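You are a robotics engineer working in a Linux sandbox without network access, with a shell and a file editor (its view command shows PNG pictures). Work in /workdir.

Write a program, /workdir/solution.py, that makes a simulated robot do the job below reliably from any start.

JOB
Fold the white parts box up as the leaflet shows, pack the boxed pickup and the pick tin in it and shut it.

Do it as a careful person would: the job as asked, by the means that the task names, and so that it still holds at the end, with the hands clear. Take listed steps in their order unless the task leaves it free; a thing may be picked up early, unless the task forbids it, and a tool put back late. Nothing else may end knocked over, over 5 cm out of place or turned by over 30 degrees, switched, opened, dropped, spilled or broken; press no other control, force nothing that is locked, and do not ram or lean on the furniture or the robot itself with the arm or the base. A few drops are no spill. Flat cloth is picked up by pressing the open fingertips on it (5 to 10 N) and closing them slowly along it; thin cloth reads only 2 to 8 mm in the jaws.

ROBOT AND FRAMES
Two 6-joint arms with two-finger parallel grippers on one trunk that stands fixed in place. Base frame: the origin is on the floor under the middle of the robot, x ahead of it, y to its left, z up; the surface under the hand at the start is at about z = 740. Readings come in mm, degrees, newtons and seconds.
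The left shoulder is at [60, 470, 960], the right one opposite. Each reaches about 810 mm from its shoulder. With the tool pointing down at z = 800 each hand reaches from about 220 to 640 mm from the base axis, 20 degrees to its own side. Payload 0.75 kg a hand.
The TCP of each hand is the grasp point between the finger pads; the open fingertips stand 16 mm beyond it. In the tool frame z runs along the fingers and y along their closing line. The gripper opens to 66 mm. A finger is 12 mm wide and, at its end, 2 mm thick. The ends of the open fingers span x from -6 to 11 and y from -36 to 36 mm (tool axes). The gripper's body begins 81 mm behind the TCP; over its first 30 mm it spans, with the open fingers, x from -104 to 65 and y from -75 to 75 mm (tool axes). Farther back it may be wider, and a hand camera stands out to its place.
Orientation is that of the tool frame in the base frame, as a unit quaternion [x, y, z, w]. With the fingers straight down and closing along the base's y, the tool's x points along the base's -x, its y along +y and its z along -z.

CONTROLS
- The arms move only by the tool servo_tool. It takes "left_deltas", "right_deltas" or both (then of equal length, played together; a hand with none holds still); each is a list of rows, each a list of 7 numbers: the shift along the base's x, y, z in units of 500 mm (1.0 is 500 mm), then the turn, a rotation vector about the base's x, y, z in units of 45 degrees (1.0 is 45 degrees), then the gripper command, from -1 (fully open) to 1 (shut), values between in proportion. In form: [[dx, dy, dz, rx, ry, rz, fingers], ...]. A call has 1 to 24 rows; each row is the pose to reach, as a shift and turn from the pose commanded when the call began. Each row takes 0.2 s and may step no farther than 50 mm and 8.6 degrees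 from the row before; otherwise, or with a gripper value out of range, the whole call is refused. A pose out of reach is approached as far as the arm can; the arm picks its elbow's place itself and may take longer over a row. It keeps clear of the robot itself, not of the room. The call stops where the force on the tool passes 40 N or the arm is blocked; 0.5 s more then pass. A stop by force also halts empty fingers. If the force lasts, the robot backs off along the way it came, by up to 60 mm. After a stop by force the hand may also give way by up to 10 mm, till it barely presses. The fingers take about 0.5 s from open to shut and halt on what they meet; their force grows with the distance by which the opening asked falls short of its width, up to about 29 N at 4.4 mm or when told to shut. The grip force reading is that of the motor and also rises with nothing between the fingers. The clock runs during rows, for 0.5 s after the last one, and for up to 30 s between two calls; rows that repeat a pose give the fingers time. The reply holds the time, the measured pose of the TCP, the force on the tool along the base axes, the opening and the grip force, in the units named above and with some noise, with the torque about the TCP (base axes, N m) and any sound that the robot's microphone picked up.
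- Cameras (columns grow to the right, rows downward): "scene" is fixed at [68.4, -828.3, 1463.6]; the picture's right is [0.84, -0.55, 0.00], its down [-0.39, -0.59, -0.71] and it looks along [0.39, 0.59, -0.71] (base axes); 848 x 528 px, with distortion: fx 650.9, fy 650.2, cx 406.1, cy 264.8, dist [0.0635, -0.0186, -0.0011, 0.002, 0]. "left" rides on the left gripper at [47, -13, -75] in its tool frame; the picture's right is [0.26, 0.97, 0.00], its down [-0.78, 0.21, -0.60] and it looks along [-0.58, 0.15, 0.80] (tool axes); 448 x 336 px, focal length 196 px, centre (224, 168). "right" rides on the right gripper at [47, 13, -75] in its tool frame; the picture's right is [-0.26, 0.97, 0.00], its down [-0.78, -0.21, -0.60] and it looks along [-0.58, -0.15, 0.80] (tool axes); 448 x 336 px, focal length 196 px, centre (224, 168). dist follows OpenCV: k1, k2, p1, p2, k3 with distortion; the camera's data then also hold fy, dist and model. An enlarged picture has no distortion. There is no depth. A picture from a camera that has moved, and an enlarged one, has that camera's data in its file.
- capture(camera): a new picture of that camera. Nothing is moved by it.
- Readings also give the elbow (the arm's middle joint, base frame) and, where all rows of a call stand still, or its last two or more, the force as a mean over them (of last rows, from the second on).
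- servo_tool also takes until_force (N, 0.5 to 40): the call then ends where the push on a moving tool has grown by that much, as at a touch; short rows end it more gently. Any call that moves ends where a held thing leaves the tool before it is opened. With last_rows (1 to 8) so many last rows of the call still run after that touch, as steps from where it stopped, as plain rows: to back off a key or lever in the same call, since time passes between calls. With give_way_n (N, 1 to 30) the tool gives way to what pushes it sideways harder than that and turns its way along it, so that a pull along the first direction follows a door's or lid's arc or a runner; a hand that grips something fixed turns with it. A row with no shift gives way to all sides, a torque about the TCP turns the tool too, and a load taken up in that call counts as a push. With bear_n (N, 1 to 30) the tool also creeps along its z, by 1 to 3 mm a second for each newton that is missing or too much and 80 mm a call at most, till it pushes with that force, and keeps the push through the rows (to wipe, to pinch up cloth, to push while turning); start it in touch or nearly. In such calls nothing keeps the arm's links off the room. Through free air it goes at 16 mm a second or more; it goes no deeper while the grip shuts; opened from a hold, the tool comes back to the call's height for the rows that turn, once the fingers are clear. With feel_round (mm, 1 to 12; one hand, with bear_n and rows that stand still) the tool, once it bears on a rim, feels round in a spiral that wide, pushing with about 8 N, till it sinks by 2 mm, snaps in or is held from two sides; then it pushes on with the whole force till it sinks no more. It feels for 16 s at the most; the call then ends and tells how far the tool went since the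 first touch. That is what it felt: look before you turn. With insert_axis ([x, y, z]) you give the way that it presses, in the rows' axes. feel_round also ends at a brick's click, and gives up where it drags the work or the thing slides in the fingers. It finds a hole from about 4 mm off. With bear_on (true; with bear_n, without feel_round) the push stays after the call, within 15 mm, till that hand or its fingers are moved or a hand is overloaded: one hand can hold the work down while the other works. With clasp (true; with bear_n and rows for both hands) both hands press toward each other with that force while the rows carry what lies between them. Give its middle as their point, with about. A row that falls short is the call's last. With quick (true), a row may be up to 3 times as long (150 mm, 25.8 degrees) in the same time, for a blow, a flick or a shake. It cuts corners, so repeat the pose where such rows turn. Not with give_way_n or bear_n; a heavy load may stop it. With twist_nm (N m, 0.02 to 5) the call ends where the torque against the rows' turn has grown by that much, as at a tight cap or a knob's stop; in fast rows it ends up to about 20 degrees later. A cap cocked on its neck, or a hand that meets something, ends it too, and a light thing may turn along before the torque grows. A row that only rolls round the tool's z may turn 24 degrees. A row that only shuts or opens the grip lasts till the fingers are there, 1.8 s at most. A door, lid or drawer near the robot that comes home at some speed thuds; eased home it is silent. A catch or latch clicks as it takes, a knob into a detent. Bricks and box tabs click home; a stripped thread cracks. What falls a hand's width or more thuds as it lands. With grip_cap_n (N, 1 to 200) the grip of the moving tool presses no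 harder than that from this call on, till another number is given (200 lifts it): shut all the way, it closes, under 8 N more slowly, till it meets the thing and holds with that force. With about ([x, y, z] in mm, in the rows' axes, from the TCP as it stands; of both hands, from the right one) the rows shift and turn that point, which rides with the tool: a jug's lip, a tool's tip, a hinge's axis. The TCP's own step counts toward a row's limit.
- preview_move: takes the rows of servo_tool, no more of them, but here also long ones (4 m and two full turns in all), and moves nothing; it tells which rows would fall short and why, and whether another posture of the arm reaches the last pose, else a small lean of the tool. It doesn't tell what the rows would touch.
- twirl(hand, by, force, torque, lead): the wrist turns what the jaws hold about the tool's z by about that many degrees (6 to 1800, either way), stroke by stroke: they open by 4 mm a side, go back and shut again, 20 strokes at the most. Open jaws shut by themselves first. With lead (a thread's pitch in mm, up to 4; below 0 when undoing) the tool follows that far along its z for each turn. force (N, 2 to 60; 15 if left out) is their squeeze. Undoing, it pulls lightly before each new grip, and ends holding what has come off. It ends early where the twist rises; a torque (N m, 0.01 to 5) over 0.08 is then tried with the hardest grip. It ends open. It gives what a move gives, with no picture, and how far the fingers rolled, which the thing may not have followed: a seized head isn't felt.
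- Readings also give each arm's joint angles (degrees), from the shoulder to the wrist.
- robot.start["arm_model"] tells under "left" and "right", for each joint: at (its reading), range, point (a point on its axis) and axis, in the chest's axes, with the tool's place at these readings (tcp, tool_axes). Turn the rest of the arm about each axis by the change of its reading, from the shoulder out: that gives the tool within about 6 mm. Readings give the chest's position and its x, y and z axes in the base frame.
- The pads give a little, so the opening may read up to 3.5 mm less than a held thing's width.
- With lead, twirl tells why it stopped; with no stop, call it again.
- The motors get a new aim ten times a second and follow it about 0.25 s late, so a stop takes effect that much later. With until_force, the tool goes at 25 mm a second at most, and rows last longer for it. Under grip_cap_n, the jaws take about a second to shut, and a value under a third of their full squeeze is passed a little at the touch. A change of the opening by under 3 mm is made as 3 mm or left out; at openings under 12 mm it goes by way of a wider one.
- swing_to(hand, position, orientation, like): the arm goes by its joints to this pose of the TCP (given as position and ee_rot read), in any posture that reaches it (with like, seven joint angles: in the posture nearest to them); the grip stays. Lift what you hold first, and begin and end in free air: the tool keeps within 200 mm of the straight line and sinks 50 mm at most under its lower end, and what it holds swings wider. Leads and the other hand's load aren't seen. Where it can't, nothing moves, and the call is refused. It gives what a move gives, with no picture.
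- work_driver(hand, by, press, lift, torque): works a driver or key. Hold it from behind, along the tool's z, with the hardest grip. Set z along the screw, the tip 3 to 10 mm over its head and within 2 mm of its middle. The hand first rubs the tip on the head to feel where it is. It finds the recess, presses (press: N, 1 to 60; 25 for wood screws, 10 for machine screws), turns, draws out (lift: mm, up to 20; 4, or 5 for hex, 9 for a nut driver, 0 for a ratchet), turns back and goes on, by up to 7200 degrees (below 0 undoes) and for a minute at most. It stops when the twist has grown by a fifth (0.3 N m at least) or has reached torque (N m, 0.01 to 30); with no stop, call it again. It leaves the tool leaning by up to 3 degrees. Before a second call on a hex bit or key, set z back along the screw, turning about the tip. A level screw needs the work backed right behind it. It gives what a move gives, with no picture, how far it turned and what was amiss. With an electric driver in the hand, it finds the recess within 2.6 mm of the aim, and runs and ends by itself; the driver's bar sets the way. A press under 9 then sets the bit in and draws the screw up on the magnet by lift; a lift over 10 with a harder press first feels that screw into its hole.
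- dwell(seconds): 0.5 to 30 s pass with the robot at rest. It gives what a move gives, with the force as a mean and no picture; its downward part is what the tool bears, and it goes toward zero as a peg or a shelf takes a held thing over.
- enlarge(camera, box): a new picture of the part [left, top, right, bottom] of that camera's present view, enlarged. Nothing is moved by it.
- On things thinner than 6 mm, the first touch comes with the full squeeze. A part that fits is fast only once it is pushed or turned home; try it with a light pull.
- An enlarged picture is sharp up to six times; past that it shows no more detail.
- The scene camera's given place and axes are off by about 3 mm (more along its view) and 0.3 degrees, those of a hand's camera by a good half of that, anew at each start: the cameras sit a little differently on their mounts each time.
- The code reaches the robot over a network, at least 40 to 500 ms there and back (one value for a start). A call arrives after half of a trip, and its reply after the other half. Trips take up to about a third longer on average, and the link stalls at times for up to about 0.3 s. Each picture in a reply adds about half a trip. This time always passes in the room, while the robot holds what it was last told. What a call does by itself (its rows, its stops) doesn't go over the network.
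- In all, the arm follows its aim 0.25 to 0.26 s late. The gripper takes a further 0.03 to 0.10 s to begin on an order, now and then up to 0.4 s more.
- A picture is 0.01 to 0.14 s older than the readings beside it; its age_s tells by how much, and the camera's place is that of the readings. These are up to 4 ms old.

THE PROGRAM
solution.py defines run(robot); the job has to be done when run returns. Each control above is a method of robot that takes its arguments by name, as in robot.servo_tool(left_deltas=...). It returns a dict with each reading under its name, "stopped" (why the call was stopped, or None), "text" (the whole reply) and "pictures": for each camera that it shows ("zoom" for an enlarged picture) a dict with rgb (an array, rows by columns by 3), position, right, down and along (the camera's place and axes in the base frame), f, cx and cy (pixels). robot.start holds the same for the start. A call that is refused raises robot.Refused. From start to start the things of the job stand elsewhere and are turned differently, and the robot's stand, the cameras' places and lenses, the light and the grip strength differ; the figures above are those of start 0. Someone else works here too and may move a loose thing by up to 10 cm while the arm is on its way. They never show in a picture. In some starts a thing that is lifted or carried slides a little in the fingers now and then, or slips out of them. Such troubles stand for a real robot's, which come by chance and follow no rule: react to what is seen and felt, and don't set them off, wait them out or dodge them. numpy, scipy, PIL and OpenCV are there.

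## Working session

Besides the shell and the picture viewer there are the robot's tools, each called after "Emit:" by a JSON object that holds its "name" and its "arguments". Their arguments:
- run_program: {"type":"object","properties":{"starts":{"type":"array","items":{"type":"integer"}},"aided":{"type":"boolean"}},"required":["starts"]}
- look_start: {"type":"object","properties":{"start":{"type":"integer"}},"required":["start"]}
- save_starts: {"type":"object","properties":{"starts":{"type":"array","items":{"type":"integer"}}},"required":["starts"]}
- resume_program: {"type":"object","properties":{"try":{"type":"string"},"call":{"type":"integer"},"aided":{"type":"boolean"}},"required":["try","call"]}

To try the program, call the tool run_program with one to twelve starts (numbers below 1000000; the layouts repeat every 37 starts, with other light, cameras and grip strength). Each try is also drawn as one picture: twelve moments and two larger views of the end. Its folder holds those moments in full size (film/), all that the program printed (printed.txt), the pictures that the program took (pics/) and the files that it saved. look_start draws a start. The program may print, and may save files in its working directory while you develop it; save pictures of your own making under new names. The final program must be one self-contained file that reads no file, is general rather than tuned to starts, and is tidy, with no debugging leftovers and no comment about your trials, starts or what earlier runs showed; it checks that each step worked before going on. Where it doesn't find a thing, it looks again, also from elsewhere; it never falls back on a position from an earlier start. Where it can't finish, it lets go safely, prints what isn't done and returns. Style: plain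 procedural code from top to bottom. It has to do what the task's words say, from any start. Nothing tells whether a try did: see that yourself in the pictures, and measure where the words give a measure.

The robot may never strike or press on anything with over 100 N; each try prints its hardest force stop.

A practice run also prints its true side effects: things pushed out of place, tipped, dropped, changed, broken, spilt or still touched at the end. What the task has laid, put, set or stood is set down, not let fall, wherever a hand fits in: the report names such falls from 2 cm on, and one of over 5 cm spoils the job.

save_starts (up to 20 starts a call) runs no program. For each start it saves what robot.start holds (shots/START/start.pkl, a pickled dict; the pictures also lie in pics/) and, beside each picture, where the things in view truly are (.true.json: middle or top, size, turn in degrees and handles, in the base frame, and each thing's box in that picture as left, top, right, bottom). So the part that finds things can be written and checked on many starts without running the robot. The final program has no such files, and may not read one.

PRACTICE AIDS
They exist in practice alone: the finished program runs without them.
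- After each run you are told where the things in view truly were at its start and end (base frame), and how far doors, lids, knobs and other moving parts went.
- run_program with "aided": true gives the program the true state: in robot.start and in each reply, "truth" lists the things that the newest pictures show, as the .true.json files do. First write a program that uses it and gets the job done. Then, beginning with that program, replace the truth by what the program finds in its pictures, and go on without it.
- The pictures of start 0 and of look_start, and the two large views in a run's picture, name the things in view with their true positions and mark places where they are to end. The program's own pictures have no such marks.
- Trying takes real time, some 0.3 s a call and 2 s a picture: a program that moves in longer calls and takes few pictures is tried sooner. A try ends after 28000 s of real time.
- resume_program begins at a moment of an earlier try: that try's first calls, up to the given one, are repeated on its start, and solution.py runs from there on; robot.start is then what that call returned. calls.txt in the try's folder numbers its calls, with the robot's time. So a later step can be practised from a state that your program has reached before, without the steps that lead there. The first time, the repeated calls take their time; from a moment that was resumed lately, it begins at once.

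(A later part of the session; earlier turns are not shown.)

```bash
cd /workdir; cat src/c_room.py src/d_move.py
```

```text
# ---------------------------------------------------------------- seeing the room

CELL = 3.
PLAN = np.stack(np.broadcast_arrays(np.arange(120, 780, CELL)[:, None], np.arange(-720, 600, CELL), BENCH), -1)


def cells(points):
    """Row and column in the plan of the bench."""
    index = np.round((np.asarray(points)[..., :2] - PLAN[0, 0, :2]) / CELL).astype(int)
    return tuple(np.moveaxis(np.clip(index, 0, np.array(PLAN.shape[:2]) - 1), -1, 0))


def disc(radius):
    return cv2.getStructuringElement(cv2.MORPH_ELLIPSE, (2 * radius + 1,) * 2)


def from_above(picture, image):
    return sample(cv2.GaussianBlur(np.float32(image), (0, 0), .7), np.clip(project(picture, PLAN), -9, 9999))


def onto_bench(eye, points, level=BENCH):
    """Where the rays from an eye through some points meet a level."""
    return eye + (points - eye) * (eye[2] - level) / (eye[2] - points[..., 2:])


def search(picture):
    """The likeliest places (x, y, turn) of the blank, as it is now folded, anywhere on the bench."""
    slope = np.array(np.gradient(cv2.GaussianBlur(from_above(picture, picture['grey']), (0, 0), 1)))
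    slope *= cv2.erode(from_above(picture, picture['free']), disc(1)) / np.maximum(np.linalg.norm(slope, axis=0), .02)
    eye, _, frames = view_of(picture, MEAN)
    place, _, out, _ = edge_points(eye, frames)
    shown = ~hidden(place, eye, frames)
    at = onto_bench(eye, place[shown], 0)
    normal = onto_bench(eye, (place + out)[shown], 0) - at
    normal /= np.maximum(np.linalg.norm(normal, axis=1), .1)[:, None]
    found = []
    for spin in range(-180, 180, 2):
        R, pattern = turn(0, 0, spin), np.zeros((2, 261, 261), np.float32)
        rows, columns = np.clip(np.round(at @ R.T / CELL).astype(int) + 130, 0, 260).T[:2]
        for k in (0, 1):
            np.add.at(pattern[k], (rows, columns), -normal @ R[k])
        score = sum(cv2.filter2D(slope[k], -1, pattern[k], borderType=cv2.BORDER_CONSTANT) for k in (0, 1))
        found.append((score.max(), *PLAN[np.unravel_index(score.argmax(), score.shape)][:2], spin))
    return [place[1:] for place in sorted(found, reverse=True)[:4]]


def covered_by(picture, bodies, margin):
    """The cells of the plan that some convex bodies (base frame) hide from a picture's camera."""
    mask = np.zeros(PLAN.shape[:2], np.uint8)
    for body in bodies:
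        cv2.fillConvexPoly(mask, cv2.convexHull(np.int32(cells(onto_bench(camera_pose(picture)[0], body))[::-1]).T), 1)
    return cv2.dilate(mask, disc(int(margin / CELL))) > 0


def panel_corners():
    origin, axes = box_pose()
    return [origin + (np.c_[PANELS[name][3], np.zeros(len(PANELS[name][3]))] @ R.T + shift) @ axes.T
            for name, (R, shift) in panel_frames(MEAN[3:17]).items()]


def distance_from(mask):
    return CELL * cv2.distanceTransform(np.uint8(~mask), cv2.DIST_L2, 5)


def map_room(picture):
    """Note the bench's front edge, how much bare bench each place has round it, and where the leaflet stands."""
    rgb, visible = from_above(picture, picture['rgb']), from_above(picture, picture['free']) > .99
    own = covered_by(picture, panel_corners() + [item_corners(item, PLACES[item]) for item in PLACES], 12)
    middle = (np.abs(PLAN[..., :2] - [440, -50]) < [110, 380]).all(2)
    rgb = (rgb + 5) / (np.median(rgb[middle & visible & ~own], axis=0) + 5)
    shade = rgb.mean(2)
    smooth = np.linalg.norm(np.gradient(np.log(cv2.GaussianBlur(shade, (0, 0), .8))), axis=0) < .035
    plain = cv2.morphologyEx(np.uint8(visible & smooth & (np.ptp(rgb, axis=2) < .12 * shade) & ~own), cv2.MORPH_OPEN, disc(2))
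    count, labels = cv2.connectedComponents(plain, connectivity=4)
    patches = [labels == k for k in range(1, count)]
    patches = [patch for patch in patches if patch.sum() > 300 and .75 < np.median(shade[patch]) < 1.13]
    bare = np.any([patch for patch in patches if PLAN[patch][:, 0].max() > 330 and PLAN[patch][:, 0].min() < 520], axis=0)
    NOW['edge'] = PLAN[np.argmax(bare.sum(1) > 25), 0, 0] - 2 * CELL
    NOW['room'] = distance_from(~(bare | own & (PLAN[..., 0] > NOW['edge'])))
    bright = np.uint8(~np.any(patches, axis=0) & ~own & (shade > .9) & (PLAN[..., 0] > 480))
    bright = cv2.morphologyEx(cv2.morphologyEx(bright, cv2.MORPH_CLOSE, disc(2)), cv2.MORPH_OPEN, disc(6))
    behind = np.zeros_like(bright)
    for outline in cv2.findContours(bright, cv2.RETR_EXTERNAL, cv2.CHAIN_APPROX_SIMPLE)[0]:
        if cv2.contourArea(outline) > 1000:
            cv2.fillConvexPoly(behind, cv2.convexHull(outline), 1)
    NOW['leaflet'] = np.minimum(distance_from(behind > 0), 999) - distance_from(behind == 0)
    show_room(picture, bare, behind > 0)  # DEV


# ---------------------------------------------------------------- seeing the things to pack

ITEMS = {       # colour channel, height, width in the jaws, outline
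    'pickup': (2, 21., 45., [(47.5 * a, 22.5 * b) for a in (1, -1) for b in (1, -1)]),
    'tin': (0, 19., 50., [(25 * cos(a), 25 * sin(a)) for a in range(0, 360, 12)])}
PLACES = {}     # x, y, turn and the height of what it stands on, base frame
COMPASS = np.array([(cos(a), sin(a)) for a in range(0, 360, 8)])


def item_corners(item, place):
    _, height, _, outline = ITEMS[item]
    return np.array([(*at, z) for at in outline for z in (0, height)]) @ turn(0, 0, place[2]).T + place[[0, 1, 3]]


def coloured(picture, channel):
    """Mask of the blue (2) or red (0) pixels, whatever the colour of the light."""
    rgb = cv2.GaussianBlur(np.float32(picture['rgb']), (0, 0), .7)
    light = np.median(rgb[picture['grey'] > .45], axis=0)
    rgb *= 128 / light
    own, green, other = rgb[..., channel], rgb[..., 1], rgb[..., 2 - channel]
    mask = (own - np.maximum(green, other) > 5 + .14 * own) & (green - other < (1.2 if channel else .45) * (own - green))
    return cv2.morphologyEx(np.uint8(mask), cv2.MORPH_CLOSE, disc(2))


def fit_item(picture, item, outline):
    """The place at which an item fills an outline of pixels, and the mean miss in mm; None if it cannot."""
    eye, R = camera_pose(picture)
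    height = ITEMS[item][1]
    ray = R @ [*((outline.mean(0) - [picture['cx'], picture['cy']]) / picture['f']), 1]
    if ray[2] > -.2:
        return None
    middle = onto_bench(eye, eye + ray, BENCH + height)
    origin, axes = box_pose()
    level = BENCH + 2 * HALF_CARD * (np.abs((middle - origin) @ axes)[:2] < 80).all()
    scale = (middle - eye) @ R[:, 2] / picture['f']
    reach = outline @ COMPASS.T
    clear = sample(picture['open'], (outline[reach.argmax(0)] + 3 * COMPASS)[None])[0] > .99

    def misses(x):
        model = project(picture, item_corners(item, np.r_[x[:3], level])) @ COMPASS.T
        return np.r_[((model.max(0) + x[3] - reach.max(0)) * scale)[clear], 2 * x[3]]

    if clear.mean() < .55:
        return None
    fit = min((least_squares(misses, [*middle[:2], spin, 0], loss='soft_l1', max_nfev=25)
               for spin in ((0, 60, 120) if item == 'pickup' else (0,))), key=lambda fit: fit.cost)
    return np.r_[fit.x[:3], level], np.abs(fit.fun).mean()


def see_item(picture, item):
    """Find an item in a picture and note its place."""
    outlines = cv2.findContours(coloured(picture, ITEMS[item][0]), cv2.RETR_EXTERNAL, cv2.CHAIN_APPROX_NONE)[0]
    hulls = [cv2.convexHull(outline) for outline in outlines]
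    fits = [fit_item(picture, item, np.float64(hull[:, 0])) for hull in hulls if cv2.contourArea(hull) > 120]
    fits = [fit for fit in fits if fit and fit[1] < 2.2 and fit[0][0] > 200 and abs(fit[0][1]) < 450]
    show_item(picture, item, fits)  # DEV
    if fits:
        PLACES[item] = min(fits, key=lambda fit: fit[1])[0]
    return bool(fits)


# ---------------------------------------------------------------- moving the soft arms
# Each joint is a spring with dry friction. A plan is a list of true joint angles, joint torques
# to bear on the work and openings; the command leads the plan by what spring and friction take.

STIFFNESS = np.radians([64, 240, 227, 20, 37, 10])     # N m a degree
DOWN = turn(0, 180, 0)
FULL = 66.
NO_PUSH = np.zeros(3)
ARMS = {}


def joints(hand):
    """True joint angles by the last readings."""
    return inverse(hand, *read_pose(NOW['reply'], hand)) + MEAN[ERRORS[hand][:6]]


def opening(hand):
    return NOW['reply'][hand + '_gripper_width']


def tip_of(gap=0, finger=0):
    """Tool coordinates of the inner edge of one fingertip (+1 or -1), or of the middle (0)."""
    return np.array([2.5, finger * gap / 2, 16])


def tool_in_box(hand, tip):
    """Where a point of the tool is, and the tool's axes, in the box frame."""
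    (p, R), (origin, axes) = forward(hand, joints(hand))[:2], box_pose()
    return (p + R @ tip - origin) @ axes, axes.T @ R


def sag_and_friction(hand, q, torque):
    """Degrees that the joints hang back under the arm's weight, and that their friction takes."""
    points = forward(hand, q)[3]
    elbow, wrist = (points[2:4] - SHOULDER[hand]) @ [cos(q[0]), sin(q[0]), 0]
    weight = np.array([0, .016 * wrist, .012 * (wrist - elbow), 0, 0, 0])
    load = np.abs(weight - torque) * [0, 1, 1, 0, 0, 0]
    return weight * .12, np.array([.09, .12, .1, .1, .2, .2]) + .1 * load


def adopt(hand):
    """Go on from where the arm is."""
    ARMS[hand].update(q=joints(hand), torque=np.zeros(6), way=np.zeros(6))


def settle(hand):
    """At the start and after a stop, the robot's own command is what keeps the arm where it is."""
    q = inverse(hand, *read_pose(NOW['reply'], hand))
    ARMS[hand]['command'] = forward(hand, q - sag_and_friction(hand, q, 0)[0] - ARMS[hand]['sag'])[:2]
    adopt(hand)


def solve(hand, point, R, tip):
    """Joint angles that put a point of the tool at a point of the box frame; None if there are none."""
    origin, axes = box_pose()
    q = inverse(hand, origin + axes @ (point - R @ tip), axes @ R)
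    return q if q is not None and (q > JOINT_LOW).all() and (q < JOINT_HIGH).all() else None


def step_at(hand, point, R, tip, gap, push=NO_PUSH, twist=NO_PUSH):
    """One step of a plan; push (N) and twist (N m) are what the tool puts on the work there."""
    q = solve(hand, np.asarray(point, float), R, tip)
    if q is None:
        raise Failed(f'the {hand} hand cannot reach its work')
    p, tool, joint_axes, points = forward(hand, q)
    axes = box_pose()[1]
    torque = np.cross(joint_axes, p + tool @ tip - points) @ (axes @ push) / 1000 + joint_axes @ (axes @ twist)
    return q, torque, gap


def line(hand, point, R, tip, gap, push=NO_PUSH, pace=10., after=None, least=1):
    """Plan a straight move of a point of the tool, at pace mm a row."""
    q, torque, _ = after[-1] if after else (ARMS[hand]['q'], ARMS[hand]['torque'], None)
    (p, R0), (origin, axes) = forward(hand, q)[:2], box_pose()
    start, R0 = (p + R0 @ tip - origin) @ axes, axes.T @ R0
    spin = turn_of(R @ R0.T)
    last = step_at(hand, point, R, tip, gap, np.asarray(push, float))
    count = int(np.ceil(max(1, least, np.linalg.norm(point - start) / pace, np.linalg.norm(spin) / 6,
                            np.abs((last[1] - torque) / STIFFNESS).max() / 1.5)))
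    plan = list(after or [])
    for part in np.arange(1, count + 1) / count:
        q = step_at(hand, start + part * (point - start), turn(part * spin) @ R0, tip, gap)[0]
        plan.append((q, torque + part * (last[1] - torque), gap))
    return plan


def through(hand, poses, pace=7.):
    """Plan a move through poses (point, R, tip, gap, push), with the opening changing evenly on the way."""
    plan, before = [], ARMS[hand]['gap']
    for point, R, tip, gap, push in poses:
        done = len(plan)
        plan = line(hand, point, R, tip, gap, push, pace=pace, after=plan, least=abs(gap - before) / pace)
        gaps = np.linspace(before, gap, len(plan) - done + 1)[1:]
        plan[done:], before = [(q, torque, gap) for (q, torque, _), gap in zip(plan[done:], gaps)], gap
    return plan


def arc(hand, goal, gap, after=None):
    """Plan a move by the joints through free air."""
    q = after[-1][0] if after else ARMS[hand]['q']
    count = int(np.ceil(max(1, np.abs((goal - q) / [4, 4, 5, 7, 7, 7]).max())))
    return list(after or []) + [(q + part * (goal - q), np.zeros(6), gap) for part in np.arange(1, count + 1) / count]


def rows_of(hand, plan):
    """Commanded poses for a plan, in small enough steps; the quicker fingers get theirs a row later."""
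    arm, rows = ARMS[hand], []
    p0, R0 = arm['command']
    for q, torque, gap in plan:
        arm['way'] = np.clip(arm['way'] + (q - arm['q'] + (torque - arm['torque']) / STIFFNESS) / .15, -1, 1)
        sag, friction = sag_and_friction(hand, q, torque)
        lead = torque / STIFFNESS + friction * arm['way'] - sag - arm['sag']
        p, R = forward(hand, q - MEAN[ERRORS[hand][:6]] + lead)[:2]
        spin = turn_of(R @ R0.T)
        count = int(max(np.linalg.norm(p - p0) / 49, np.linalg.norm(spin) / 8.5)) + 1
        rows += [(p0 + part * (p - p0), turn(part * spin) @ R0, arm['gap']) for part in np.arange(1, count + 1) / count]
        p0, R0 = p, R
        arm.update(q=q, torque=torque, gap=gap)
    return rows + [(p0, R0, arm['gap'])]


def play(plans, **limits):
    """Play the hands' plans together; False if the robot stopped them."""
    rows = {hand: rows_of(hand, plan) for hand, plan in plans.items()}
    count = max(map(len, rows.values()))
    for first in range(0, count, 24):
        deltas = {}
        for hand, own in rows.items():
            p0, R0 = ARMS[hand]['command']
            part = (own + own[-1:] * count)[first:min(first + 24, count)]
            deltas[hand + '_deltas'] = [[*map(float, (p - p0) / 500), *map(float, turn_of(R @ R0.T) / 45),
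                                         float(1 - 2 * gap / FULL)] for p, R, gap in part]
            ARMS[hand]['command'] = part[-1][:2]
        NOW['reply'] = NOW['robot'].servo_tool(**deltas, **limits)
        note(NOW['reply'])  # DEV
        NOW['clicks'] += NOW['reply']['text'].count('click')
        if NOW['reply']['stopped'] or 'out of reach' in NOW['reply']['text']:
            for hand in rows:
                settle(hand)
            return False
    return True


def follow(hand, poses, pace=7., **limits):
    """Move through poses one call at a time, going on where a panel slips off a finger."""
    for pose in poses:
        for _ in range(3):
            if play({hand: through(hand, [pose], pace)}, **limits):
                break
            if 'left the tool' not in str(NOW['reply']['stopped']):
                raise Failed(f'the {hand} hand was stopped')
        rep('    .', hand, pose[2])  # DEV


def learn_sag(hand):
    """In free air, put the miss of the last move down to the arm's sag."""
    arm = ARMS[hand]
    miss = joints(hand) - arm['q']
    if np.abs(miss + arm['sag']).max() > 5:
        arm['sag'] = np.zeros(6)
        settle(hand)
    else:
        arm.update(sag=arm['sag'] + miss, q=arm['q'] + miss)


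def start_up(robot):
    NOW.update(robot=robot, reply=robot.start, mount={}, clicks=0)
    for hand in HANDS:
        (p, R), (eye, axes) = read_pose(robot.start, hand), camera_axes(robot.start['pictures'][hand])
        NOW['mount'][hand] = ((eye - p) @ R, R.T @ axes)
        ARMS[hand] = dict(sag=np.zeros(6), gap=opening(hand))
        settle(hand)
    NOW['overview'] = prepare(robot.start['pictures']['scene'], 'scene')
```

```bash
cd /workdir; cat src/e_plan.py src/dev.py
```

```text
# ---------------------------------------------------------------- choosing poses

ROBOT_PLATE = (178., 850.)      # the robot's own base plate reaches to this x and this z
HAND_SHAPE = np.array(          # balls round the gripper, tool frame: x, y, z, radius
    [(0, y, z, 24) for y in (-54, -27, 0, 27, 54) for z in (-100, -125)]
    + [(0, 0, z, 38) for z in (-140, -170, -200)]
    + [(-85, 0, -110, 32), (-85, 0, -135, 32), (-50, 0, -130, 22), (50, 0, -80, 26)], float)
FRONTWARD = np.array([0., 1., 0.])
SIDEWAYS = [(abs(sideways) / 3, (finger, sideways)) for finger in (1, -1) for sideways in range(-30, 31, 10)]


def leaning(out, finger, lean=0., sideways=0.):
    """Tool axes that close along out, with one finger away from it and the hand leaning toward it."""
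    upright = np.array([np.cross(finger * out, UP), -finger * out, -UP]).T
    return turn(lean * np.cross(UP, out)) @ turn(sideways * out) @ upright


def hand_balls(hand, q, gap):
    """Middles (base frame) and radii of balls round the hand and forearm, then round the fingers."""
    p, R, _, points = forward(hand, q)
    fingers = [(0, side * (gap / 2 + .2 * back), 16 - back, 4 + .3 * back) for side in (1, -1) for back in (10, 35, 60)]
    shape = np.vstack([HAND_SHAPE, fingers])
    forearm = np.linspace(points[3], points[2], 7)[1:]
    return np.vstack([forearm, p + shape[:, :3] @ R.T]), np.r_[np.full(6, 34.), shape[:, 3]]


def card_distance(points, frames):
    """Distance of points of the box frame from the nearest panel."""
    nearest = np.full(len(points), np.inf)
    for name, (R, shift) in frames.items():
        own, poly = (points - shift) @ R, np.array(PANELS[name][3])
        beside = np.maximum(np.maximum(poly.min(0) - own[:, :2], own[:, :2] - poly.max(0)), 0)
        nearest = np.minimum(nearest, np.sqrt((beside ** 2).sum(1) + own[:, 2] ** 2))
    return nearest


def clearance(hand, q, gap, frames):
    """How far a hand keeps from the other, the robot's plate, the card and the leaflet, which leans back."""
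    balls, radii = hand_balls(hand, q, gap)
    other = HANDS[hand == 'left']
    others, other_radii = hand_balls(other, ARMS[other]['q'], ARMS[other]['gap'])
    apart = (np.linalg.norm(balls[:, None] - others, axis=2) - radii[:, None] - other_radii).min() - 10
    as_read = hand_balls(hand, q - MEAN[ERRORS[hand][:6]], gap)[0]
    plate = np.linalg.norm(np.maximum(np.minimum(balls, as_read)[:, [0, 2]] - ROBOT_PLATE, 0), axis=1)
    body = in_box(balls[:-6])
    card = np.minimum(card_distance(body, frames), body[:, 2]) - radii[:-6]
    leaflet = np.maximum(NOW['leaflet'][cells(balls)] + .25 * (balls[:, 2] - BENCH), balls[:, 2] - BENCH - 280)
    return min(apart, (plate - radii).min(), card.min() + 5, (leaflet - radii).min())


def ease(hand, q, gap, frames):
    """How far a pose keeps from the joints' limits and from all around it, roughly in mm."""
    if q is None:
        return -99.
    limits = min(2 * (67 - q[1]), q[2] - 28, q[4] - 10, 2 * (122 - q[4]), 110 - abs(q[3]), 172 - abs(q[5]))
    return limits if limits < 0 else min(limits, clearance(hand, q, gap, frames))


def easiest(hand, options, poses_of, frames=None):
    """Of (cost, option) pairs, the margin and option whose poses (point, R, tip, gap) are easiest for the arm."""
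    frames, best = frames or panel_frames(MEAN[3:17]), (-np.inf, -99., None)
    for cost, option in sorted(options, key=lambda pair: pair[0]):
        if 25 - cost > best[0]:
            margin = min(25, *(ease(hand, solve(hand, *pose[:3]), pose[3], frames) for pose in poses_of(option)))
            score = margin - cost - 100 * (margin < 0)
            best = max(best, (score, margin, option), key=lambda entry: entry[0])
    return best[1:]


def choose(hand, options, poses_of, frames=None):
    margin, option = easiest(hand, options, poses_of, frames)
    log(f'  choose {hand} margin {margin:.0f}', option if len(str(option)) < 30 else '')  # DEV
    if margin < 0:
        raise Failed(f'the {hand} hand has no room for its work')
    return option


def homeward(hand, point):
    return unit((in_box(SHOULDER[hand]) - point) * [1, 1, 0])


def postures(hand, point, yaws=range(-180, 180, 30)):
    """Tool axes, with a cost, that point down or lean back toward the hand's own shoulder."""
    axis = np.cross(UP, homeward(hand, point))
    return [(lean / 6 + abs(off) / 30 + abs(yaw) / 180, turn(lean * turn(0, 0, off) @ axis) @ turn(0, 0, yaw) @ DOWN)
            for lean in (0, 12, 24, 36, 48) for off in ((0, -35, 35) if lean else (0,)) for yaw in yaws]


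# ---------------------------------------------------------------- getting about

def above(hand, point, R, tip, height):
    """The point at some height over another, drawn in toward the shoulder as far as the arm needs."""
    for back in range(0, 200, 10):
        top = np.r_[point[:2], max(point[2], height)] + back * homeward(hand, point)
        q = solve(hand, top, R, tip)
        if q is not None and q[2] > 24:
            return top
    raise Failed(f'the {hand} hand cannot get over its work')


def rise(hand, height):
    """Plan a move straight up, if the fingertips are lower than a height."""
    point, R = tool_in_box(hand, tip_of())
    if ARMS[hand]['torque'].any():
        adopt(hand)
    if point[2] > height - 10:
        return []
    return line(hand, above(hand, point, R, tip_of(), height), R, tip_of(), ARMS[hand]['gap'], pace=25)


def flight(hand, goal, gap, height):
    """Plan the lowest clear way to the joint angles that goal gives for a height."""
    frames, ways = panel_frames(MEAN[3:17]), []
    for extra in (0, 40, 80, 130, 190):
        start = rise(hand, height + extra)
        plan = arc(hand, goal(height + extra), gap, start)
        ways.append((min(clearance(hand, q, gap, frames) for q, _, _ in plan[len(start):]), plan))
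        if ways[-1][0] > 3:
            break
    if len(ways) > 1: log('  flight', hand, [round(w[0]) for w in ways])  # DEV
    return max(ways, key=lambda way: way[0])[1]


def glide(hand, plan):
    if not play({hand: plan}):
        raise Failed(f'the {hand} hand was stopped on its way')
    learn_sag(hand)


def fly(hand, point, R, tip, gap, height=95., check=False):
    """Go to a pose in free air, over anything lower than a height; check has the hand look before it sinks."""
    glide(hand, flight(hand, lambda height: solve(hand, above(hand, point, R, tip, height), R, tip), gap, height))
    if check:
        watch(hand)
    top = above(hand, point, R, tip, min(height, point[2] + 50))
    plan = line(hand, top, R, tip, gap, pace=25) if tool_in_box(hand, tip)[0][2] > top[2] + 10 else []
    if np.linalg.norm(tool_in_box(hand, tip)[0] - point) > 5 or plan:
        glide(hand, line(hand, point, R, tip, gap, pace=20, after=plan))


def choose_parking(hand):
    """Turn the resting arm as far outward as it takes to clear the scene camera's view of the bench."""
    eye, scored = camera_pose(NOW['overview'])[0], []
    for outward in range(0, 121, 20):
        spin = turn(0, 0, outward * np.sign(SHOULDER[hand][1]))
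        q = inverse(hand, SHOULDER[hand] + spin @ [240, 0, -10], spin @ DOWN)
        p, _, _, points = forward(hand, q)
        arm = np.vstack([np.linspace(a, b, 8) for a, b in zip(points[1:4], [points[2], points[3], p])])
        inside = ([300, 500] - np.abs(onto_bench(eye, arm)[:, :2] - [430, -30])).min(1)
        scored.append((inside.clip(0, 100).sum() + outward, outward, q))
    ARMS[hand]['parked'] = min(scored)[2]


def park(*hands, height=110.):
    for hand in hands:
        if np.abs(ARMS[hand]['q'] - ARMS[hand]['parked']).max() > 6:
            glide(hand, flight(hand, lambda _: ARMS[hand]['parked'], FULL, height))


def lowest_tip(R):
    """The corner of the closed fingertips that meets a level face first."""
    return tip_of() - np.clip(R[2] * [40, 14, 0], [-6, -2, 0], [6, 2, 0])


def touch_down(hand, point, R, tip, gap, force, check=True):
    """Set a point of the tool on the work from above and press on it."""
    fly(hand, point + 16 * UP, R, tip, gap, check=check)
    glide(hand, line(hand, point + 6 * UP, R, tip, gap, pace=4))
    plan = line(hand, point, R, tip, gap, pace=3)
    if not play({hand: line(hand, point, R, tip, gap, push=-force * UP, after=plan)}):
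        raise Failed(f'the {hand} hand was stopped as it pressed')


def holds(hand, spots):
    """Ways to press on some spots of the blank, given best first, with the hand leaning to its own side."""
    origin, axes = box_pose()
    return [(4 * rank + abs(lean - 24) / 6 + abs(yaw) / 180,
             (np.r_[spot, 2 * HALF_CARD], turn(0, 0, yaw) @ turn(0, way * lean, 0) @ DOWN))
            for rank, spot in enumerate(spots) if (origin + axes[:, :2] @ spot)[0] > NOW['edge'] + 20
            for yaw in range(-180, 180, 20) for lean in (12, 24, 36, 45) for way in (1, -1)
            if way * sin(yaw + MEAN[2]) * SHOULDER[hand][1] > 250]


def hold_down(hand, spots):
    """Hold the blank on the bench with both fingertips of the open hand."""
    if not ARMS[hand]['torque'].any():
        park(HANDS[hand == 'left'])
        point, R = choose(hand, holds(hand, spots), lambda option: [(*option, tip_of(), FULL)])
        touch_down(hand, point, R, lowest_tip(R), FULL, 15)


def lift_off(*hands):
    """Take the pressure off first, so that nothing is dragged, then rise."""
    plans = {}
    for hand in hands:
        point, R = tool_in_box(hand, tip_of())
        plans[hand] = line(hand, point + 2 * UP, R, tip_of(), ARMS[hand]['gap'])
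        plans[hand] = line(hand, point + 12 * UP, R, tip_of(), ARMS[hand]['gap'], after=plans[hand])
    play(plans)


# ---------------------------------------------------------------- looking

def close_up():
    origin, axes = box_pose()
    return photo('scene', origin + axes @ [0, -70, 0], 230)


def watch(hand):
    """Make sure, from where the hand is, that the blank is where it was."""
    before = MEAN[PLACE].copy()
    if not (look([photo(hand)], 2) or look([close_up()], 6)) or np.abs(MEAN[PLACE] - before).max() > 14:
        raise Failed('the box is not where it was')


def view_from(hand, point, yaw=0., lean=0.):
    """A picture from the hand, held about so with its fingertips at a point; None if it cannot get there."""
    options = [(cost + abs(turn_of(R @ DOWN.T)[2] - yaw) / 10 + abs(np.degrees(np.arccos(-R[2, 2])) - lean) / 2, R)
               for cost, R in postures(hand, point)]
    margin, R = easiest(hand, options, lambda R: [(point, R, tip_of(), FULL)])
    if margin > 0:
        fly(hand, point, R, tip_of(), FULL)
        return photo(hand)


def views(*spots):
    """Pictures of the bench: the scene camera's, then the hands' from high over some spots (hand, x, y)."""
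    park(*HANDS)
    yield photo('scene')
    for hand, x, y in spots:
        picture = view_from(hand, in_box([x, y, BENCH + 230]))
        if picture:
            yield picture
        park(hand)


def find_blank(moved=8., unsure=None):
    """Look for the blank where it should be, then all over the bench."""
    if moved and look([close_up()], moved, unsure):
        return
    for picture in views(('right', 380, -200), ('left', 380, 50), ('right', 380, -350)):
        for place in search(picture):
            expect(PLACE, place, [30, 30, 5])
            if look([picture], 1, unsure):
                look([close_up()], 3)
                return
    raise Failed('the box is nowhere to be seen')


def measure(hand, **unsure):
    """See where some creases have come to rest; each is given as (least, likeliest, most)."""
    for crease, (_, likeliest, _) in unsure.items():
        MEAN[FOLD[crease]] = likeliest
    unsure = {crease: (least, most) for crease, (least, _, most) in unsure.items()}
    if not look([close_up(), photo(hand)], 6, unsure):
        find_blank(0, unsure)


def calibrate(hand):
    """Find the arm's joint and camera errors from views of the flat blank."""
    side, seen = (1 if hand == 'left' else -1), 0
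    for height, v, lean, yaw in ((170, 90, 12, 0), (70, 70, 0, 60), (70, 70, 12, -60), (70, 50, 36, 0), (70, 90, 24, 30)):
        spots = [np.array([u, side * (v + more), height]) for more in (0, 70, 140) for u in (-30., 40.)]
        picture = next(filter(None, (view_from(hand, spot, side * yaw, lean) for spot in spots)), None)
        seen += bool(picture) and look([picture])
    park(hand)
    if seen < 3:
        raise Failed(f'the {hand} hand cannot see the blank')


import pickle, time
from PIL import Image
np.set_printoptions(precision=1,suppress=True,linewidth=220)
DEV=dict(truth={},n=0,fresh=set(),seen=set())
def log(*a):
    with open('log.txt','a') as f: print(*a,file=f)
TRUE={'left side':'far side','right side':'near side','left front ear':'far front ear','right front ear':'near front ear','left back ear':'far back ear','right back ear':'near back ear','front wall':'front','wall top':'top','inner wall':'inner','back wall':'back','lid':'lid','left lid wing':'far wing','right lid wing':'near wing','lid flap':'flap'}
SHORT=dict(zip(TRUE.values(),'Sf Sn Eff Efn Ebf Ebn F T I B L Wf Wn P'.split()))
def note(r):
    DEV['calls']=DEV.get('calls',0)+1
    if 'truth' in r: DEV['fresh']=set()
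    if 'left_position' in r: DEV['seen']=set()
    for t in r.get('truth',[]):
        k=t['name'].replace('white parts box ',''); k=TRUE.get(k,k); DEV['truth'][k]=t; DEV['fresh'].add(k); DEV['seen'].add(k)
    if r.get('stopped'): log('   STOP',r['stopped'][:200])
    if 'left_position' in r:
        for l in r['text'].split('\n'):
            if l.strip() and not l.startswith(('left_','right_','time','chest','left joints','right joints','stop','truth')): log('   >>',l[:250])
def truth():
    T=DEV['truth']
    if 'white parts box' not in T: return ''
    b=T['white parts box']
    return ' '.join(f"{v}={T[k]['now']:.0f}" for k,v in SHORT.items() if k in DEV['fresh'] and abs(T[k]['now'])>0.5)+(f" box={b['centre'][0]:.0f},{b['centre'][1]:.0f},{b['centre'][2]:.0f},{(b['yaw']%360)-180:.0f} t{b['tilt']}" if 'white parts box' in DEV['fresh'] else '')
def belief():
    sd=np.sqrt(np.diag(COVARIANCE))
    return ' '.join(f"{v}={angle(k):.0f}"+(f"~{sd[FOLD[k]]:.0f}" if sd[FOLD[k]]>1.5 else '') for k,v in SHORT.items() if abs(angle(k))>1)+f" box={MEAN[0]:.1f},{MEAN[1]:.1f},{MEAN[2]:.1f}"
def rep(tag,hand,tip=None):
    tip=tip_of() if tip is None else tip
    p,R=tool_in_box(hand,tip); o,ax=box_pose(); p0,R0=forward(hand,ARMS[hand]['q'])[:2]; r=NOW['reply']
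    log(f"{tag} {hand[0]} #{DEV.get('calls')} tip={p} miss={p-(p0+R0@tip-o)@ax} F={np.round(np.array(r[hand+'_wrist_force'])@ax).astype(int)} w={opening(hand)}/{r[hand+'_grip_force']} |",changes())
def keep(name,im):
    DEV['n']+=1; Image.fromarray(im).save(f"s{DEV['n']:03d}_{name}.png")
def overlay(c,x,shown,good):
    k=2 if c['rgb'].shape[1]<500 else 1; im=cv2.resize(np.ascontiguousarray(c['rgb']),None,fx=k,fy=k,interpolation=cv2.INTER_CUBIC)
    if len(shown):
        eye,R,fr=view_of(c,x); at=pixels(c,(edge_points(eye,fr)[0][shown]-eye)@R)
        for p,g in zip(at,good): cv2.circle(im,tuple(int(v) for v in np.round((p+.5)*k-.5)),1,(0,255,0) if g else (255,0,0),-1)
    return im
def show_fit(c,x,shown,good,moved):
    DEV.setdefault('fits',[]).append(f"{c['camera'][0]}{good.sum()}/{len(shown)}")
    if DEV.get('offline'): DEV.setdefault('ims',[]).append((c,x.copy(),shown,good))
def keep_look(pictures,moved,unsure):
    DEV['fits']=[]; DEV['before']=MEAN.copy()
    if DEV.get('offline'): return
    DEV['n']+=1
    pickle.dump(([dict((k,v) for k,v in c.items() if k not in('grey','free','open')) for c in pictures],moved,unsure,MEAN.copy(),COVARIANCE.copy(),NOW['mount'],dict(DEV['truth']),set(DEV['seen']),{h:joints(h) for h in HANDS}),open(f"p{DEV['n']:03d}.pkl",'wb'))
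def done_look(fits,unsure):
    T=DEV['truth']; errs={k:angle(k)-T[k]['now'] for k in CREASES if k in DEV['seen']}
    out=f"  look{DEV['n']} {'' if fits else 'NOFIT '}{' '.join(DEV['fits'])} "+' '.join(f"{SHORT[k]}={angle(k):.0f}~{doubt(k):.0f}"+(f"({T[k]['now']:.0f})" if k in T else '') for k in CREASES if k in unsure or abs(errs.get(k,0))>4)
    if 'white parts box' in T: out+=f" box={MEAN[:3]} off={MEAN[:3]-true_place()}"
    bad=[k for k in errs if abs(errs[k])>5]
    if bad and fits: out+=' BAD'
    if DEV.get('assist') and not DEV.get('offline'):
        for k in bad: expect(FOLD[k],T[k]['now'],1.5)
    log(out); DEV['seen']=set()
def snap(name,at=(0,0,0),half=150):
    o,ax=box_pose(); c=photo('scene',o+ax@np.array(at,float),half); keep(name,c['rgb']); return c
def from_truth():
    note(NOW['robot'].start); DEV['calls']=0; b=DEV['truth']['white parts box']; MEAN[:3]=b['centre'][0],b['centre'][1],b['yaw']%360-180
import os
def checkpoint(name):
    pickle.dump((MEAN.copy(),COVARIANCE.copy(),ARMS,{k:v for k,v in NOW.items() if k!='robot'},DEV,PLACES),open(f'cp_{name}.pkl','wb')); log(f"CHECKPOINT {name} call {DEV['calls']}")
def restore(robot,run,name):
    m,c,a,n,d,pl=pickle.load(open(f'/workdir/runs/{run}/cp_{name}.pkl','rb')); MEAN[:]=m; COVARIANCE[:]=c; ARMS.update(a); NOW.update(n,robot=robot); DEV.update(d); PLACES.update(pl)
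def felt(hand,tip):
    q=joints(hand); qc=inverse(hand,*ARMS[hand]['command'])+MEAN[ERRORS[hand][:6]]; sag,fr=sag_and_friction(hand,q,ARMS[hand]['torque'])
    lead=qc+sag+ARMS[hand]['sag']-q-fr*ARMS[hand]['way']; p,R,ax,pts=forward(hand,q); J=np.cross(ax,p+R@tip-pts)/1000
    w=1/(STIFFNESS*(fr+.08)); return np.linalg.lstsq(J*w[:,None],lead*STIFFNESS*w,rcond=None)[0]@box_pose()[1]
def true_place():
    b=DEV['truth']['white parts box']; return np.array([b['centre'][0],b['centre'][1],b['yaw']%360-180.])
def probe(hand,poses):
    p0,R0=ARMS[hand]['command']
    r=NOW['robot'].preview_move(**{hand+'_deltas':[[*map(float,(p-p0)/500),*map(float,turn_of(R@R0.T)/45),-1.] for p,R in poses]}); DEV['calls']+=1
    return r['text']
def show_room(c,bare,behind):
    im=from_above(c,c['rgb']); im[bare]=im[bare]*.7+[0,70,0]; im[behind]=im[behind]*.6+[100,0,0]; im[cells([NOW['edge'],0])[0]]=255,255,0
    keep('room',np.uint8(im[::-1,::-1].clip(0,255))); log('  edge',NOW['edge'])
def item_truth(item):
    t=DEV['truth'].get({'pickup':'boxed pickup','tin':'pick tin'}[item]); return None if t is None else np.r_[t['centre'],t['yaw'],t['tilt']]
def show_item(c,item,fits):
    log(f"  see {item} {c['camera'][0]}",[(p[:3],round(float(m),1)) for p,m in fits],'||',item_truth(item))
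    if not DEV.get('offline'):
        DEV['n']+=1; pickle.dump((dict((k,v) for k,v in c.items() if k not in('grey','free','open')),MEAN.copy(),item,NOW['mount'],dict(DEV['truth'])),open(f"i{DEV['n']:03d}.pkl",'wb'))
def changes():
    T=DEV['truth']; last=DEV.setdefault('last',{}); out=[]
    for k,v in SHORT.items():
        if k in T and abs(T[k]['now']-last.get(k,0))>1.5: last[k]=T[k]['now']; out.append(f"{v}={last[k]:.0f}")
    if 'white parts box' in T:
        p=np.r_[true_place(),T['white parts box']['tilt']]
        if np.abs(p-last.get('box',0)).max()>1.5: last['box']=p; out.append('box=%.0f,%.0f,%.0f t%.0f'%tuple(p))
    return ' '.join(out)
```

```bash
cd /workdir; cat src/f_fold.py src/i_run.py
```

```text
# ---------------------------------------------------------------- sliding the blank

def slide(goal):
    """Press closed fingertips on the blank and slide it toward a place (x, y, turn); turning takes both hands."""
    shift, spin = np.r_[goal[:2] - MEAN[:2], 0] @ turn(0, 0, MEAN[2]), np.clip(goal[2] - MEAN[2], -35, 35)
    front = [(0, 110), (0, 165), (55, 110), (55, 165)] if angle('front') + angle('top') < 2 else []
    empty = not any(packed(item) for item in PLACES)

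    def grip(hand, spots):
        return easiest(hand, holds(hand, spots), lambda option: [
            (point, option[1], tip_of(), 0) for point in (option[0], turn(0, 0, spin) @ option[0] + shift)])

    grips = {'left': grip('left', front + [(0, 20), (35, 20)] * empty), 'right': grip('right', [(0, -210), (0, -160), (35, -210)])}
    if abs(spin) < 2.5 or min(margin for margin, _ in grips.values()) < 3:
        spin = 0.
        grips = {'right': grip('right', [(0, -20), (35, -20)] * empty + [(0, -160), (0, -210)])}
        if grips['right'][0] < 3:
            grips = {'left': grip('left', [(0, -20), (35, -20)] * empty + front)}
    log('  slide', MEAN[:3], goal, {hand: round(grip[0]) for hand, grip in grips.items()})  # DEV
    count, plans = int(max(2, (np.linalg.norm(shift) + 4 * abs(spin)) / 8)), {}
    for hand, (margin, hold) in grips.items():
        if margin < 0:
            raise Failed('no hand can slide the box')
        touch_down(hand, *hold, lowest_tip(hold[1]), 0, 9)
    for hand, (_, (point, R)) in grips.items():
        path = [turn(0, 0, part * spin) @ point + part * shift for part in np.linspace(0, 1, count + 1)]
        plans[hand] = [step_at(hand, b, R, lowest_tip(R), 0, 4 * unit(b - a) - 9 * UP) for a, b in zip(path, path[1:])]
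        plans[hand].append(step_at(hand, path[-1], R, lowest_tip(R), 0, -9 * UP))
    play(plans)
    lift_off(*grips)
    MEAN[PLACE] = goal[0], goal[1], MEAN[2] + spin


def work_x(panel=''):
    """The floor's x for work on a panel: well on the bench, and for the far ones well off the leaflet."""
    room = NOW['leaflet'][cells([(540, y) for y in range(-280, 80, 20)])].min() if panel.startswith('far') else 99
    return max(392 - np.clip(50 - room, 0, 36), NOW['edge'] + 98)


def bring_to(y, panel=''):
    """Slide the blank, square to the bench, to where a panel is in reach."""
    goal = np.array([work_x(panel), y, 0])
    for _ in range(7):
        if (np.abs(goal - MEAN[PLACE]) < [10, 15, 4]).all():
            return
        let_go()
        slide(goal)
        park(*HANDS)
        find_blank()
    raise Failed('the box does not slide to its place')


# ---------------------------------------------------------------- folding with one hand
# One fingertip presses on the card inside a crease. The other takes the panel by its cut edge,
# and the hand rolls about the first. Card springs back to about 0.6 of a fold, so it takes a
# few bites, and the last one folds the panel far over.

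PINCHES = {     # crease: a point on it, the way out from it, the panel's width
    'far side': ((86.5, -15), (1, 0), 51.7), 'near side': ((-86.5, -15), (-1, 0), 51.7),
    'far wing': ((82.5, -222), (1, 0), 44.), 'near wing': ((-82.5, -222), (-1, 0), 44.),
    'flap': ((0, -287), (0, -1), 44.7), 'top': ((0, 132.5), (0, 1), 56.8)}


def bite(hand, crease, fold, overfold):
    """Roll up a panel that stands at the angle fold, a high one to overfold; gives where it should come to rest."""
    hinge, out, width = PINCHES[crease]
    out = np.r_[out, 0.]
    reach, depth = width * cos(fold) + HALF_CARD * sin(fold), max(0, width * sin(fold) - 3)
    spare = 5 if fold < 55 else 9
    inset = np.clip(FULL - spare - reach, 5, 8 if fold < 10 else 45)
    most = min(42, np.degrees(np.arctan2(27, inset)))
    anchor = np.r_[hinge, 2 * HALF_CARD] - inset * out
    gap = min(FULL, inset + reach + spare)

    def sticking(roll):
        """The panel's angle while its edge stays on the finger where it was taken."""
        return roll + np.degrees(np.arcsin(min(.95, (depth + inset * sin(roll)) / width)))

    def span(roll, fold):
        """The opening at which the outer finger holds the panel at an angle."""
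        if fold - roll < 90:
            return width * cos(fold - roll) + HALF_CARD * sin(fold - roll) + inset * cos(roll) - 3 * sin(roll)
        return (HALF_CARD + inset * sin(fold) + 3.3 * cos(fold)) / sin(fold - roll)

    def pose(option, roll, gap):
        finger, sideways = option
        tip = tip_of(gap, finger) + [6 * finger * np.sign(sideways), 0, 0]
        return anchor, leaning(out, finger, -roll, sideways), tip, gap

    def steps(stages, squeeze):
        return {hand: [step_at(hand, *pose(option, roll, gap)[:3], max(0, gap - squeeze), -17 * UP) for roll, gap in stages]}

    rolling = [(roll, span(roll, sticking(roll))) for roll in np.linspace(3, most, 9)]
    while -width * cos(overfold) > inset - 2 + (width * sin(overfold) - HALF_CARD) * sin(most) / cos(most):
        overfold -= 1
    closing = [(most, gap) for gap in np.linspace(rolling[-1][1], span(most, overfold), 9)[1:]] if fold > 32 else []
    option = choose(hand, SIDEWAYS, lambda option: [pose(option, *stage) for stage in [(0, gap)] + rolling[2::2] + closing[-1:]])
    tilt = -2.8 if fold < 4 else 0
    touch_down(hand, *pose(option, tilt, gap), 17)
    rep(f'bite {crease} {fold:.0f}', hand, pose(option, 0, gap)[2])  # DEV
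    if not closing:
        play(steps([(tilt, inset + reach)], FULL), grip_cap_n=8.5)
        log(f'  gripped {opening(hand)} expected {inset + reach:.1f}')  # DEV
        play(steps(rolling, FULL))
    elif play(steps([(0, inset + reach)] + rolling, 2), grip_cap_n=10):
        play(steps(closing, 2), grip_cap_n=18)
    rep(f'done inset {inset:.0f}', hand, pose(option, 0, opening(hand))[2])  # DEV
    gap = min(FULL, opening(hand) + 2)
    anchor, R = tool_in_box(hand, pose(option, 0, gap)[2])
    plan = [step_at(hand, anchor, R, pose(option, 0, gap)[2], gap, -5 * UP)
            for gap in np.linspace(gap, FULL, 2 + int((FULL - gap) / 7))[1:]]
    tip = pose(option, 0, FULL)[2]
    plan = line(hand, anchor + 3 * UP, R, tip, FULL, after=plan + plan[-1:])
    away = above(hand, anchor - 45 * R[:, 2] + 45 * UP, R, tip, 0)
    play({hand: line(hand, away, R, tip, FULL, pace=20, after=plan)})
    return max(fold, .6 * (overfold if closing else sticking(most)) - 6)


def fold_up(hand, crease, goal, overfold, y):
    """Bite after bite, till the panel rests at the goal's angle or higher."""
    for _ in range(8):
        if angle(crease) >= goal:
            return
        bring_to(y, crease)
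        fold = angle(crease)
        rest = bite(hand, crease, fold, overfold)
        ears = {ear: (-26, angle(ear), 4) for ear in carried_by(crease)[1:] if rest > 60}
        measure(hand, **{crease: (max(fold - 15, -2), rest, rest + 14)}, **ears)
    raise Failed(f'the {crease} does not stay up')


def curl_inner_wall():
    """Two bites bend the inner wall up far enough for a fingertip to get under it."""
    for _ in range(5):
        fold = angle('top') + angle('inner')
        if fold >= 13:
            return
        bring_to(FRONT_WORK)
        bite('left', 'top', fold, 100)
        expect(FOLD['top'], 4 if fold < 4 else 9, .5)
        measure('left', inner=(-10, angle('top'), 30))
    raise Failed('the inner wall does not come up')


# ---------------------------------------------------------------- folding with both hands

def press_side(hand, side):
    """Closed fingertips press a standing side wall far over, so that it springs back to upright."""
    s = 1 if side == 'far' else -1
    inward = np.array([-s, 0, 0.])

    def pose(R, fold, force):
        along, across = sin(fold) * UP - cos(fold) * inward, sin(fold) * inward + cos(fold) * UP
        return np.array([s * 86.5, -15, HALF_CARD]) + 43 * along - HALF_CARD * across, R, tip_of(), 0, force * across

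    start = min(52, angle(side + ' side') - 18)
    options = [(abs(lean) / 3 + abs(back) / 3, turn(lean, 0, 0) @ turn(0, back, 0) @ turn(0, 0, yaw) @ DOWN)
               for lean in (0, 12, 24) for back in (0, -12) for yaw in (90, -90)]
    R = choose(hand, options, lambda R: [pose(R, fold, 0)[:4] for fold in (start, 170)])
    fly(hand, *pose(R, start, 0)[:4], check=True)
    play({hand: through(hand, [pose(R, *stage) for stage in ((70, 0), (90, .5), (110, 1.5), (130, 2.5), (145, 4))])})
    for stage in ((152, 6), (158, 9), (162, 12), (165, 15), (168, 18), (171, 21)):
        free = play({hand: through(hand, [pose(R, *stage)])})
        rep(f'press {side} {stage}', hand)  # DEV
        if not free or tool_in_box(hand, tip_of())[0][2] < 24:
            break
    play({hand: through(hand, [pose(R, *stage) for stage in ((150, 2), (130, 1), (110, 0), (90, 0), (65, 0))])})
    play({hand: rise(hand, 95)})
    measure(hand, **{side + ' side': (68, 88, 96)}, **{f'{side} {end} ear': (-28, -20, 2) for end in ('front', 'back')})


def fold_ear(hand, side, end):
    """Low down, the outer finger sweeps an ear in; then the inner one pinches it flat to the side wall."""
    s, e = (1 if side == 'far' else -1), (1 if end == 'front' else -1)
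    inward, onward = np.array([-s, 0, 0.]), np.array([0, e, 0.])
    ear = f'{side} {end} ear'

    def pose(option, outer, fold, gap, force=0.):
        """One finger's corner on the ear's outer face; the inner one has the other outside the wall."""
        finger, lean = option
        along, across = sin(fold) * inward + cos(fold) * onward, cos(fold) * inward - sin(fold) * onward
        point = np.array([s * 86.5, e * 79, 9.5 + 15 * sin(lean)]) + 44 * along - HALF_CARD * across
        gap += 0 if outer else 44 * sin(fold)
        R = leaning(inward, finger, -4 if outer else 4, s * e * lean)
        tip = tip_of(gap, finger if outer else -finger) - [6 * np.sign(onward @ R[:, 0]), 0, 0]
        return point, R, tip, gap, force * across

    sweep = [(True, min(angle(ear), 0) - 24, 44), (True, 0, 36, .5)] + [(True, fold, 30, 1.2) for fold in range(20, 101, 20)]
    sweep += [(True, fold, 30) for fold in (80, 55, 30)]
    pinch = [(False, max(angle(ear), 50) - 25, 17)] + [(False, fold, 9, 1) for fold in (60, 80, 100)]
    pinch += [(False, 120, 6), (False, 140, 4), (False, 158, 2), (False, 175, 0), (False, 176, 0), (False, 177, 0)]
    pinch += [(False, 150, 8), (False, 120, 12), (False, 95, 14), (False, 70, 15)]
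    stroke = sweep if angle(ear) < 42 else pinch
    options = [(abs(lean - 20) / 2, (finger, lean)) for finger in (1, -1) for lean in (12, 20, 28)]
    option = choose(hand, options, lambda option: [pose(option, *stage)[:4] for stage in stroke[::3]])
    fly(hand, *pose(option, *stroke[0])[:4], height=80, check=True)
    for first in range(1, len(stroke), 3):
        for _ in range(2):
            if play({hand: through(hand, [pose(option, *stage) for stage in stroke[first:first + 3]])}, grip_cap_n=15):
                break
            if first > 6:
                break
        rep(ear, hand, pose(option, *stroke[first:first + 3][-1])[2])  # DEV
    play({hand: rise(hand, 95)})
    wall = {side + ' side': (76, angle(side + ' side'), 92)}
    measure(hand, **wall, **{ear: (-24, 53, 70) if stroke is sweep else (30, 95, 104)})


def roll_front(hand):
    """A fingertip raises the front wall and rolls the inner wall over it, while the other backs the front."""
    def pose(option, folds, along, force=0., off=0.):
        finger, sideways = option
        axes, shift = panel_frames(np.r_[folds, np.zeros(11)])['inner']
        point = axes @ [0, 139.5 + along, -HALF_CARD] + shift + off * FRONTWARD
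        across, up = 83.1 - point[1], point[2] - 14
        if folds[0] < 90:
            lean, gap = np.interp(folds[0], [0, 60], [42, 55]), np.interp(folds[0], [15, 75], [0, FULL])
        else:
            lean, gap = np.clip(np.degrees(np.arctan2(up, across)), 0, 55), min(FULL, np.hypot(up, across))
        return point, leaning(FRONTWARD, finger, lean, sideways), tip_of(gap, finger), gap, force * axes[:, 2]

    now = (angle('front'), angle('top'), angle('inner'))
    stages = [(now, 36, 0, 32), (now, 36, .5, 8)] + [((front, 28, 24), 36, 1.2) for front in range(15, 76, 15) if front > now[0]]
    stages += [((90, 38, 26), 37, 2), ((90, 54, 30), 38, 2), ((90, 68, 34), 39, 2), ((90, 78, 42), 41, 1)]
    stages += [((90, 84, 52), 43), ((90, 86, 64), 44), ((90, 80, 81), 44), ((90, 66, 104), 44), ((90, 58, 121), 44)]
    option = choose(hand, SIDEWAYS, lambda option: [pose(option, *stage)[:4] for stage in stages[::3]])
    fly(hand, *pose(option, *stages[0])[:4], check=True)
    follow(hand, [pose(option, *stage) for stage in stages[1:]], grip_cap_n=200)
    point, R = np.array([0, 78.5, 13]), pose(option, *stages[-1])[1]
    for _ in range(4):
        play({hand: line(hand, point, R, tip_of(), 0, least=10)})
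        rep('pinch', hand)  # DEV
    pinched = opening(hand) < 9.5
    play({hand: line(hand, point, R, tip_of(), 30, least=3)})
    play({hand: rise(hand, 95)})
    return pinched


def lock_front(hand):
    """Press on the top of the double wall till both of its tabs have clicked into their slots."""
    for u in (0, 47, -47):
        if NOW['clicks'] < 2:
            point = np.array([u, 76.5, 55.])
            R = choose(hand, postures(hand, point, (-90, 90)), lambda R: [(point, R, tip_of(), 0)])
            touch_down(hand, point, R, lowest_tip(R), 0, 3)
            follow(hand, [(point, R, lowest_tip(R), 0, -force * UP) for force in (7, 11, 15, 18)])
            lift_off(hand)
    return NOW['clicks'] >= 2


# ---------------------------------------------------------------- the job

SIDE_WORK, FRONT_WORK, PACKING, LID_WORK = -95., -35., 10., -55.    # the floor's y at which each part is in reach


def survey():
    """With the arms aside, find the blank and the things to pack, and map the bench."""
    find_blank(0)
    picture = photo('scene')
    for item in ITEMS:
        see_item(picture, item)
    map_room(picture)


def get_ready():
    survey()
    for hand in HANDS:
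        calibrate(hand)
    survey()


def raise_sides():
    if min(angle('far side'), angle('near side')) < 60:
        clear_way()
    for side in ('far', 'near'):
        fold_up('right', side + ' side', 62, 147, SIDE_WORK)
    for side in ('far', 'near') * 2:
        if angle(side + ' side') < 85:
            bring_to(SIDE_WORK)
            hold_down('left', [(0, 160), (0, 110)])
            press_side('right', side)
    let_go()


def turn_ears_in():
    for end, hand, holder, y in (('back', 'right', 'left', SIDE_WORK), ('front', 'left', 'right', FRONT_WORK)):
        for side in ('near', 'far') if end == 'back' else ('far', 'near'):
            ear = f'{side} {end} ear'
            for _ in range(5):
                if angle(ear) < 86:
                    bring_to(y, ear)
                    hold_down(holder, [(0, v * np.sign(SHOULDER[holder][1])) for v in (60, 110)])
                    fold_ear(hand, side, end)
            if angle(ear) < 86:
                raise Failed(f'the {ear} does not stay in')
        let_go()


def close_front():
    if angle('front') < 80:
        curl_inner_wall()
        bring_to(FRONT_WORK)
        hold_down('right', [(0, -50), (0, -110)])
        checkpoint('curled')  # DEV
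        NOW['clicks'] = 0
        pinched = roll_front('left')
        if not pinched:
            measure('left', front=(20, 55, 92), top=(0, 40, 92), inner=(0, 40, 110))
            raise Failed('the inner wall does not roll over')
        expect([FOLD['front'], FOLD['top'], FOLD['inner']], [90, 80, 99], [1, 4, 4])
    if not lock_front('left'):
        raise Failed('the tabs do not click home')
    square = ['front', 'top', 'inner', 'far side', 'near side', 'far front ear', 'near front ear']
    expect([FOLD[crease] for crease in square], 89.7, .3)
    let_go()


def raise_wings_and_flap():
    for wing in ('far wing', 'near wing'):
        fold_up('right', wing, 90, 168, FRONT_WORK)
    fold_up('right', 'flap', 50, 100, FRONT_WORK)


def let_go():
    """Take the pressure off, back each hand out the way its fingers point, and park it."""
    for hand in ('right', 'left'):
        point, R = tool_in_box(hand, tip_of())
        if point[2] < 150:
            if ARMS[hand]['torque'].any():
                lift_off(hand)
            point, R = tool_in_box(hand, tip_of())
            gap = min(FULL, max(ARMS[hand]['gap'], opening(hand) + 8 * (opening(hand) > 2)))
            plan = line(hand, point, R, tip_of(), gap, least=2)
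            play({hand: line(hand, above(hand, point - 45 * R[:, 2] + 15 * UP, R, tip_of(), 0), R, tip_of(), gap, pace=15, after=plan)})
        park(hand)


STEPS = (get_ready, raise_sides, turn_ears_in, close_front, raise_wings_and_flap, pack, shut)


def work(steps):
    for number, step in enumerate(steps):
        for attempt in range(4):
            try:
                log('STEP', step.__name__, attempt)  # DEV
                if attempt:
                    let_go()
                    find_blank()
                step()
                checkpoint(step.__name__)  # DEV
                break
            except Failed as trouble:
                print(f'{step.__name__}: {trouble}')
                log('FAILED', trouble)  # DEV
                if DEV.get('strict'): return  # DEV
        else:
            print('Not done:', ', '.join(step.__name__.replace('_', ' ') for step in steps[number:]))
            return


def begin(robot):
    start_up(robot)
    NOW['leaflet'] = np.full(PLAN.shape[:2], 999.)
    MEAN[PLACE] = 400, -100, 0
    for hand in HANDS:
        choose_parking(hand)
```

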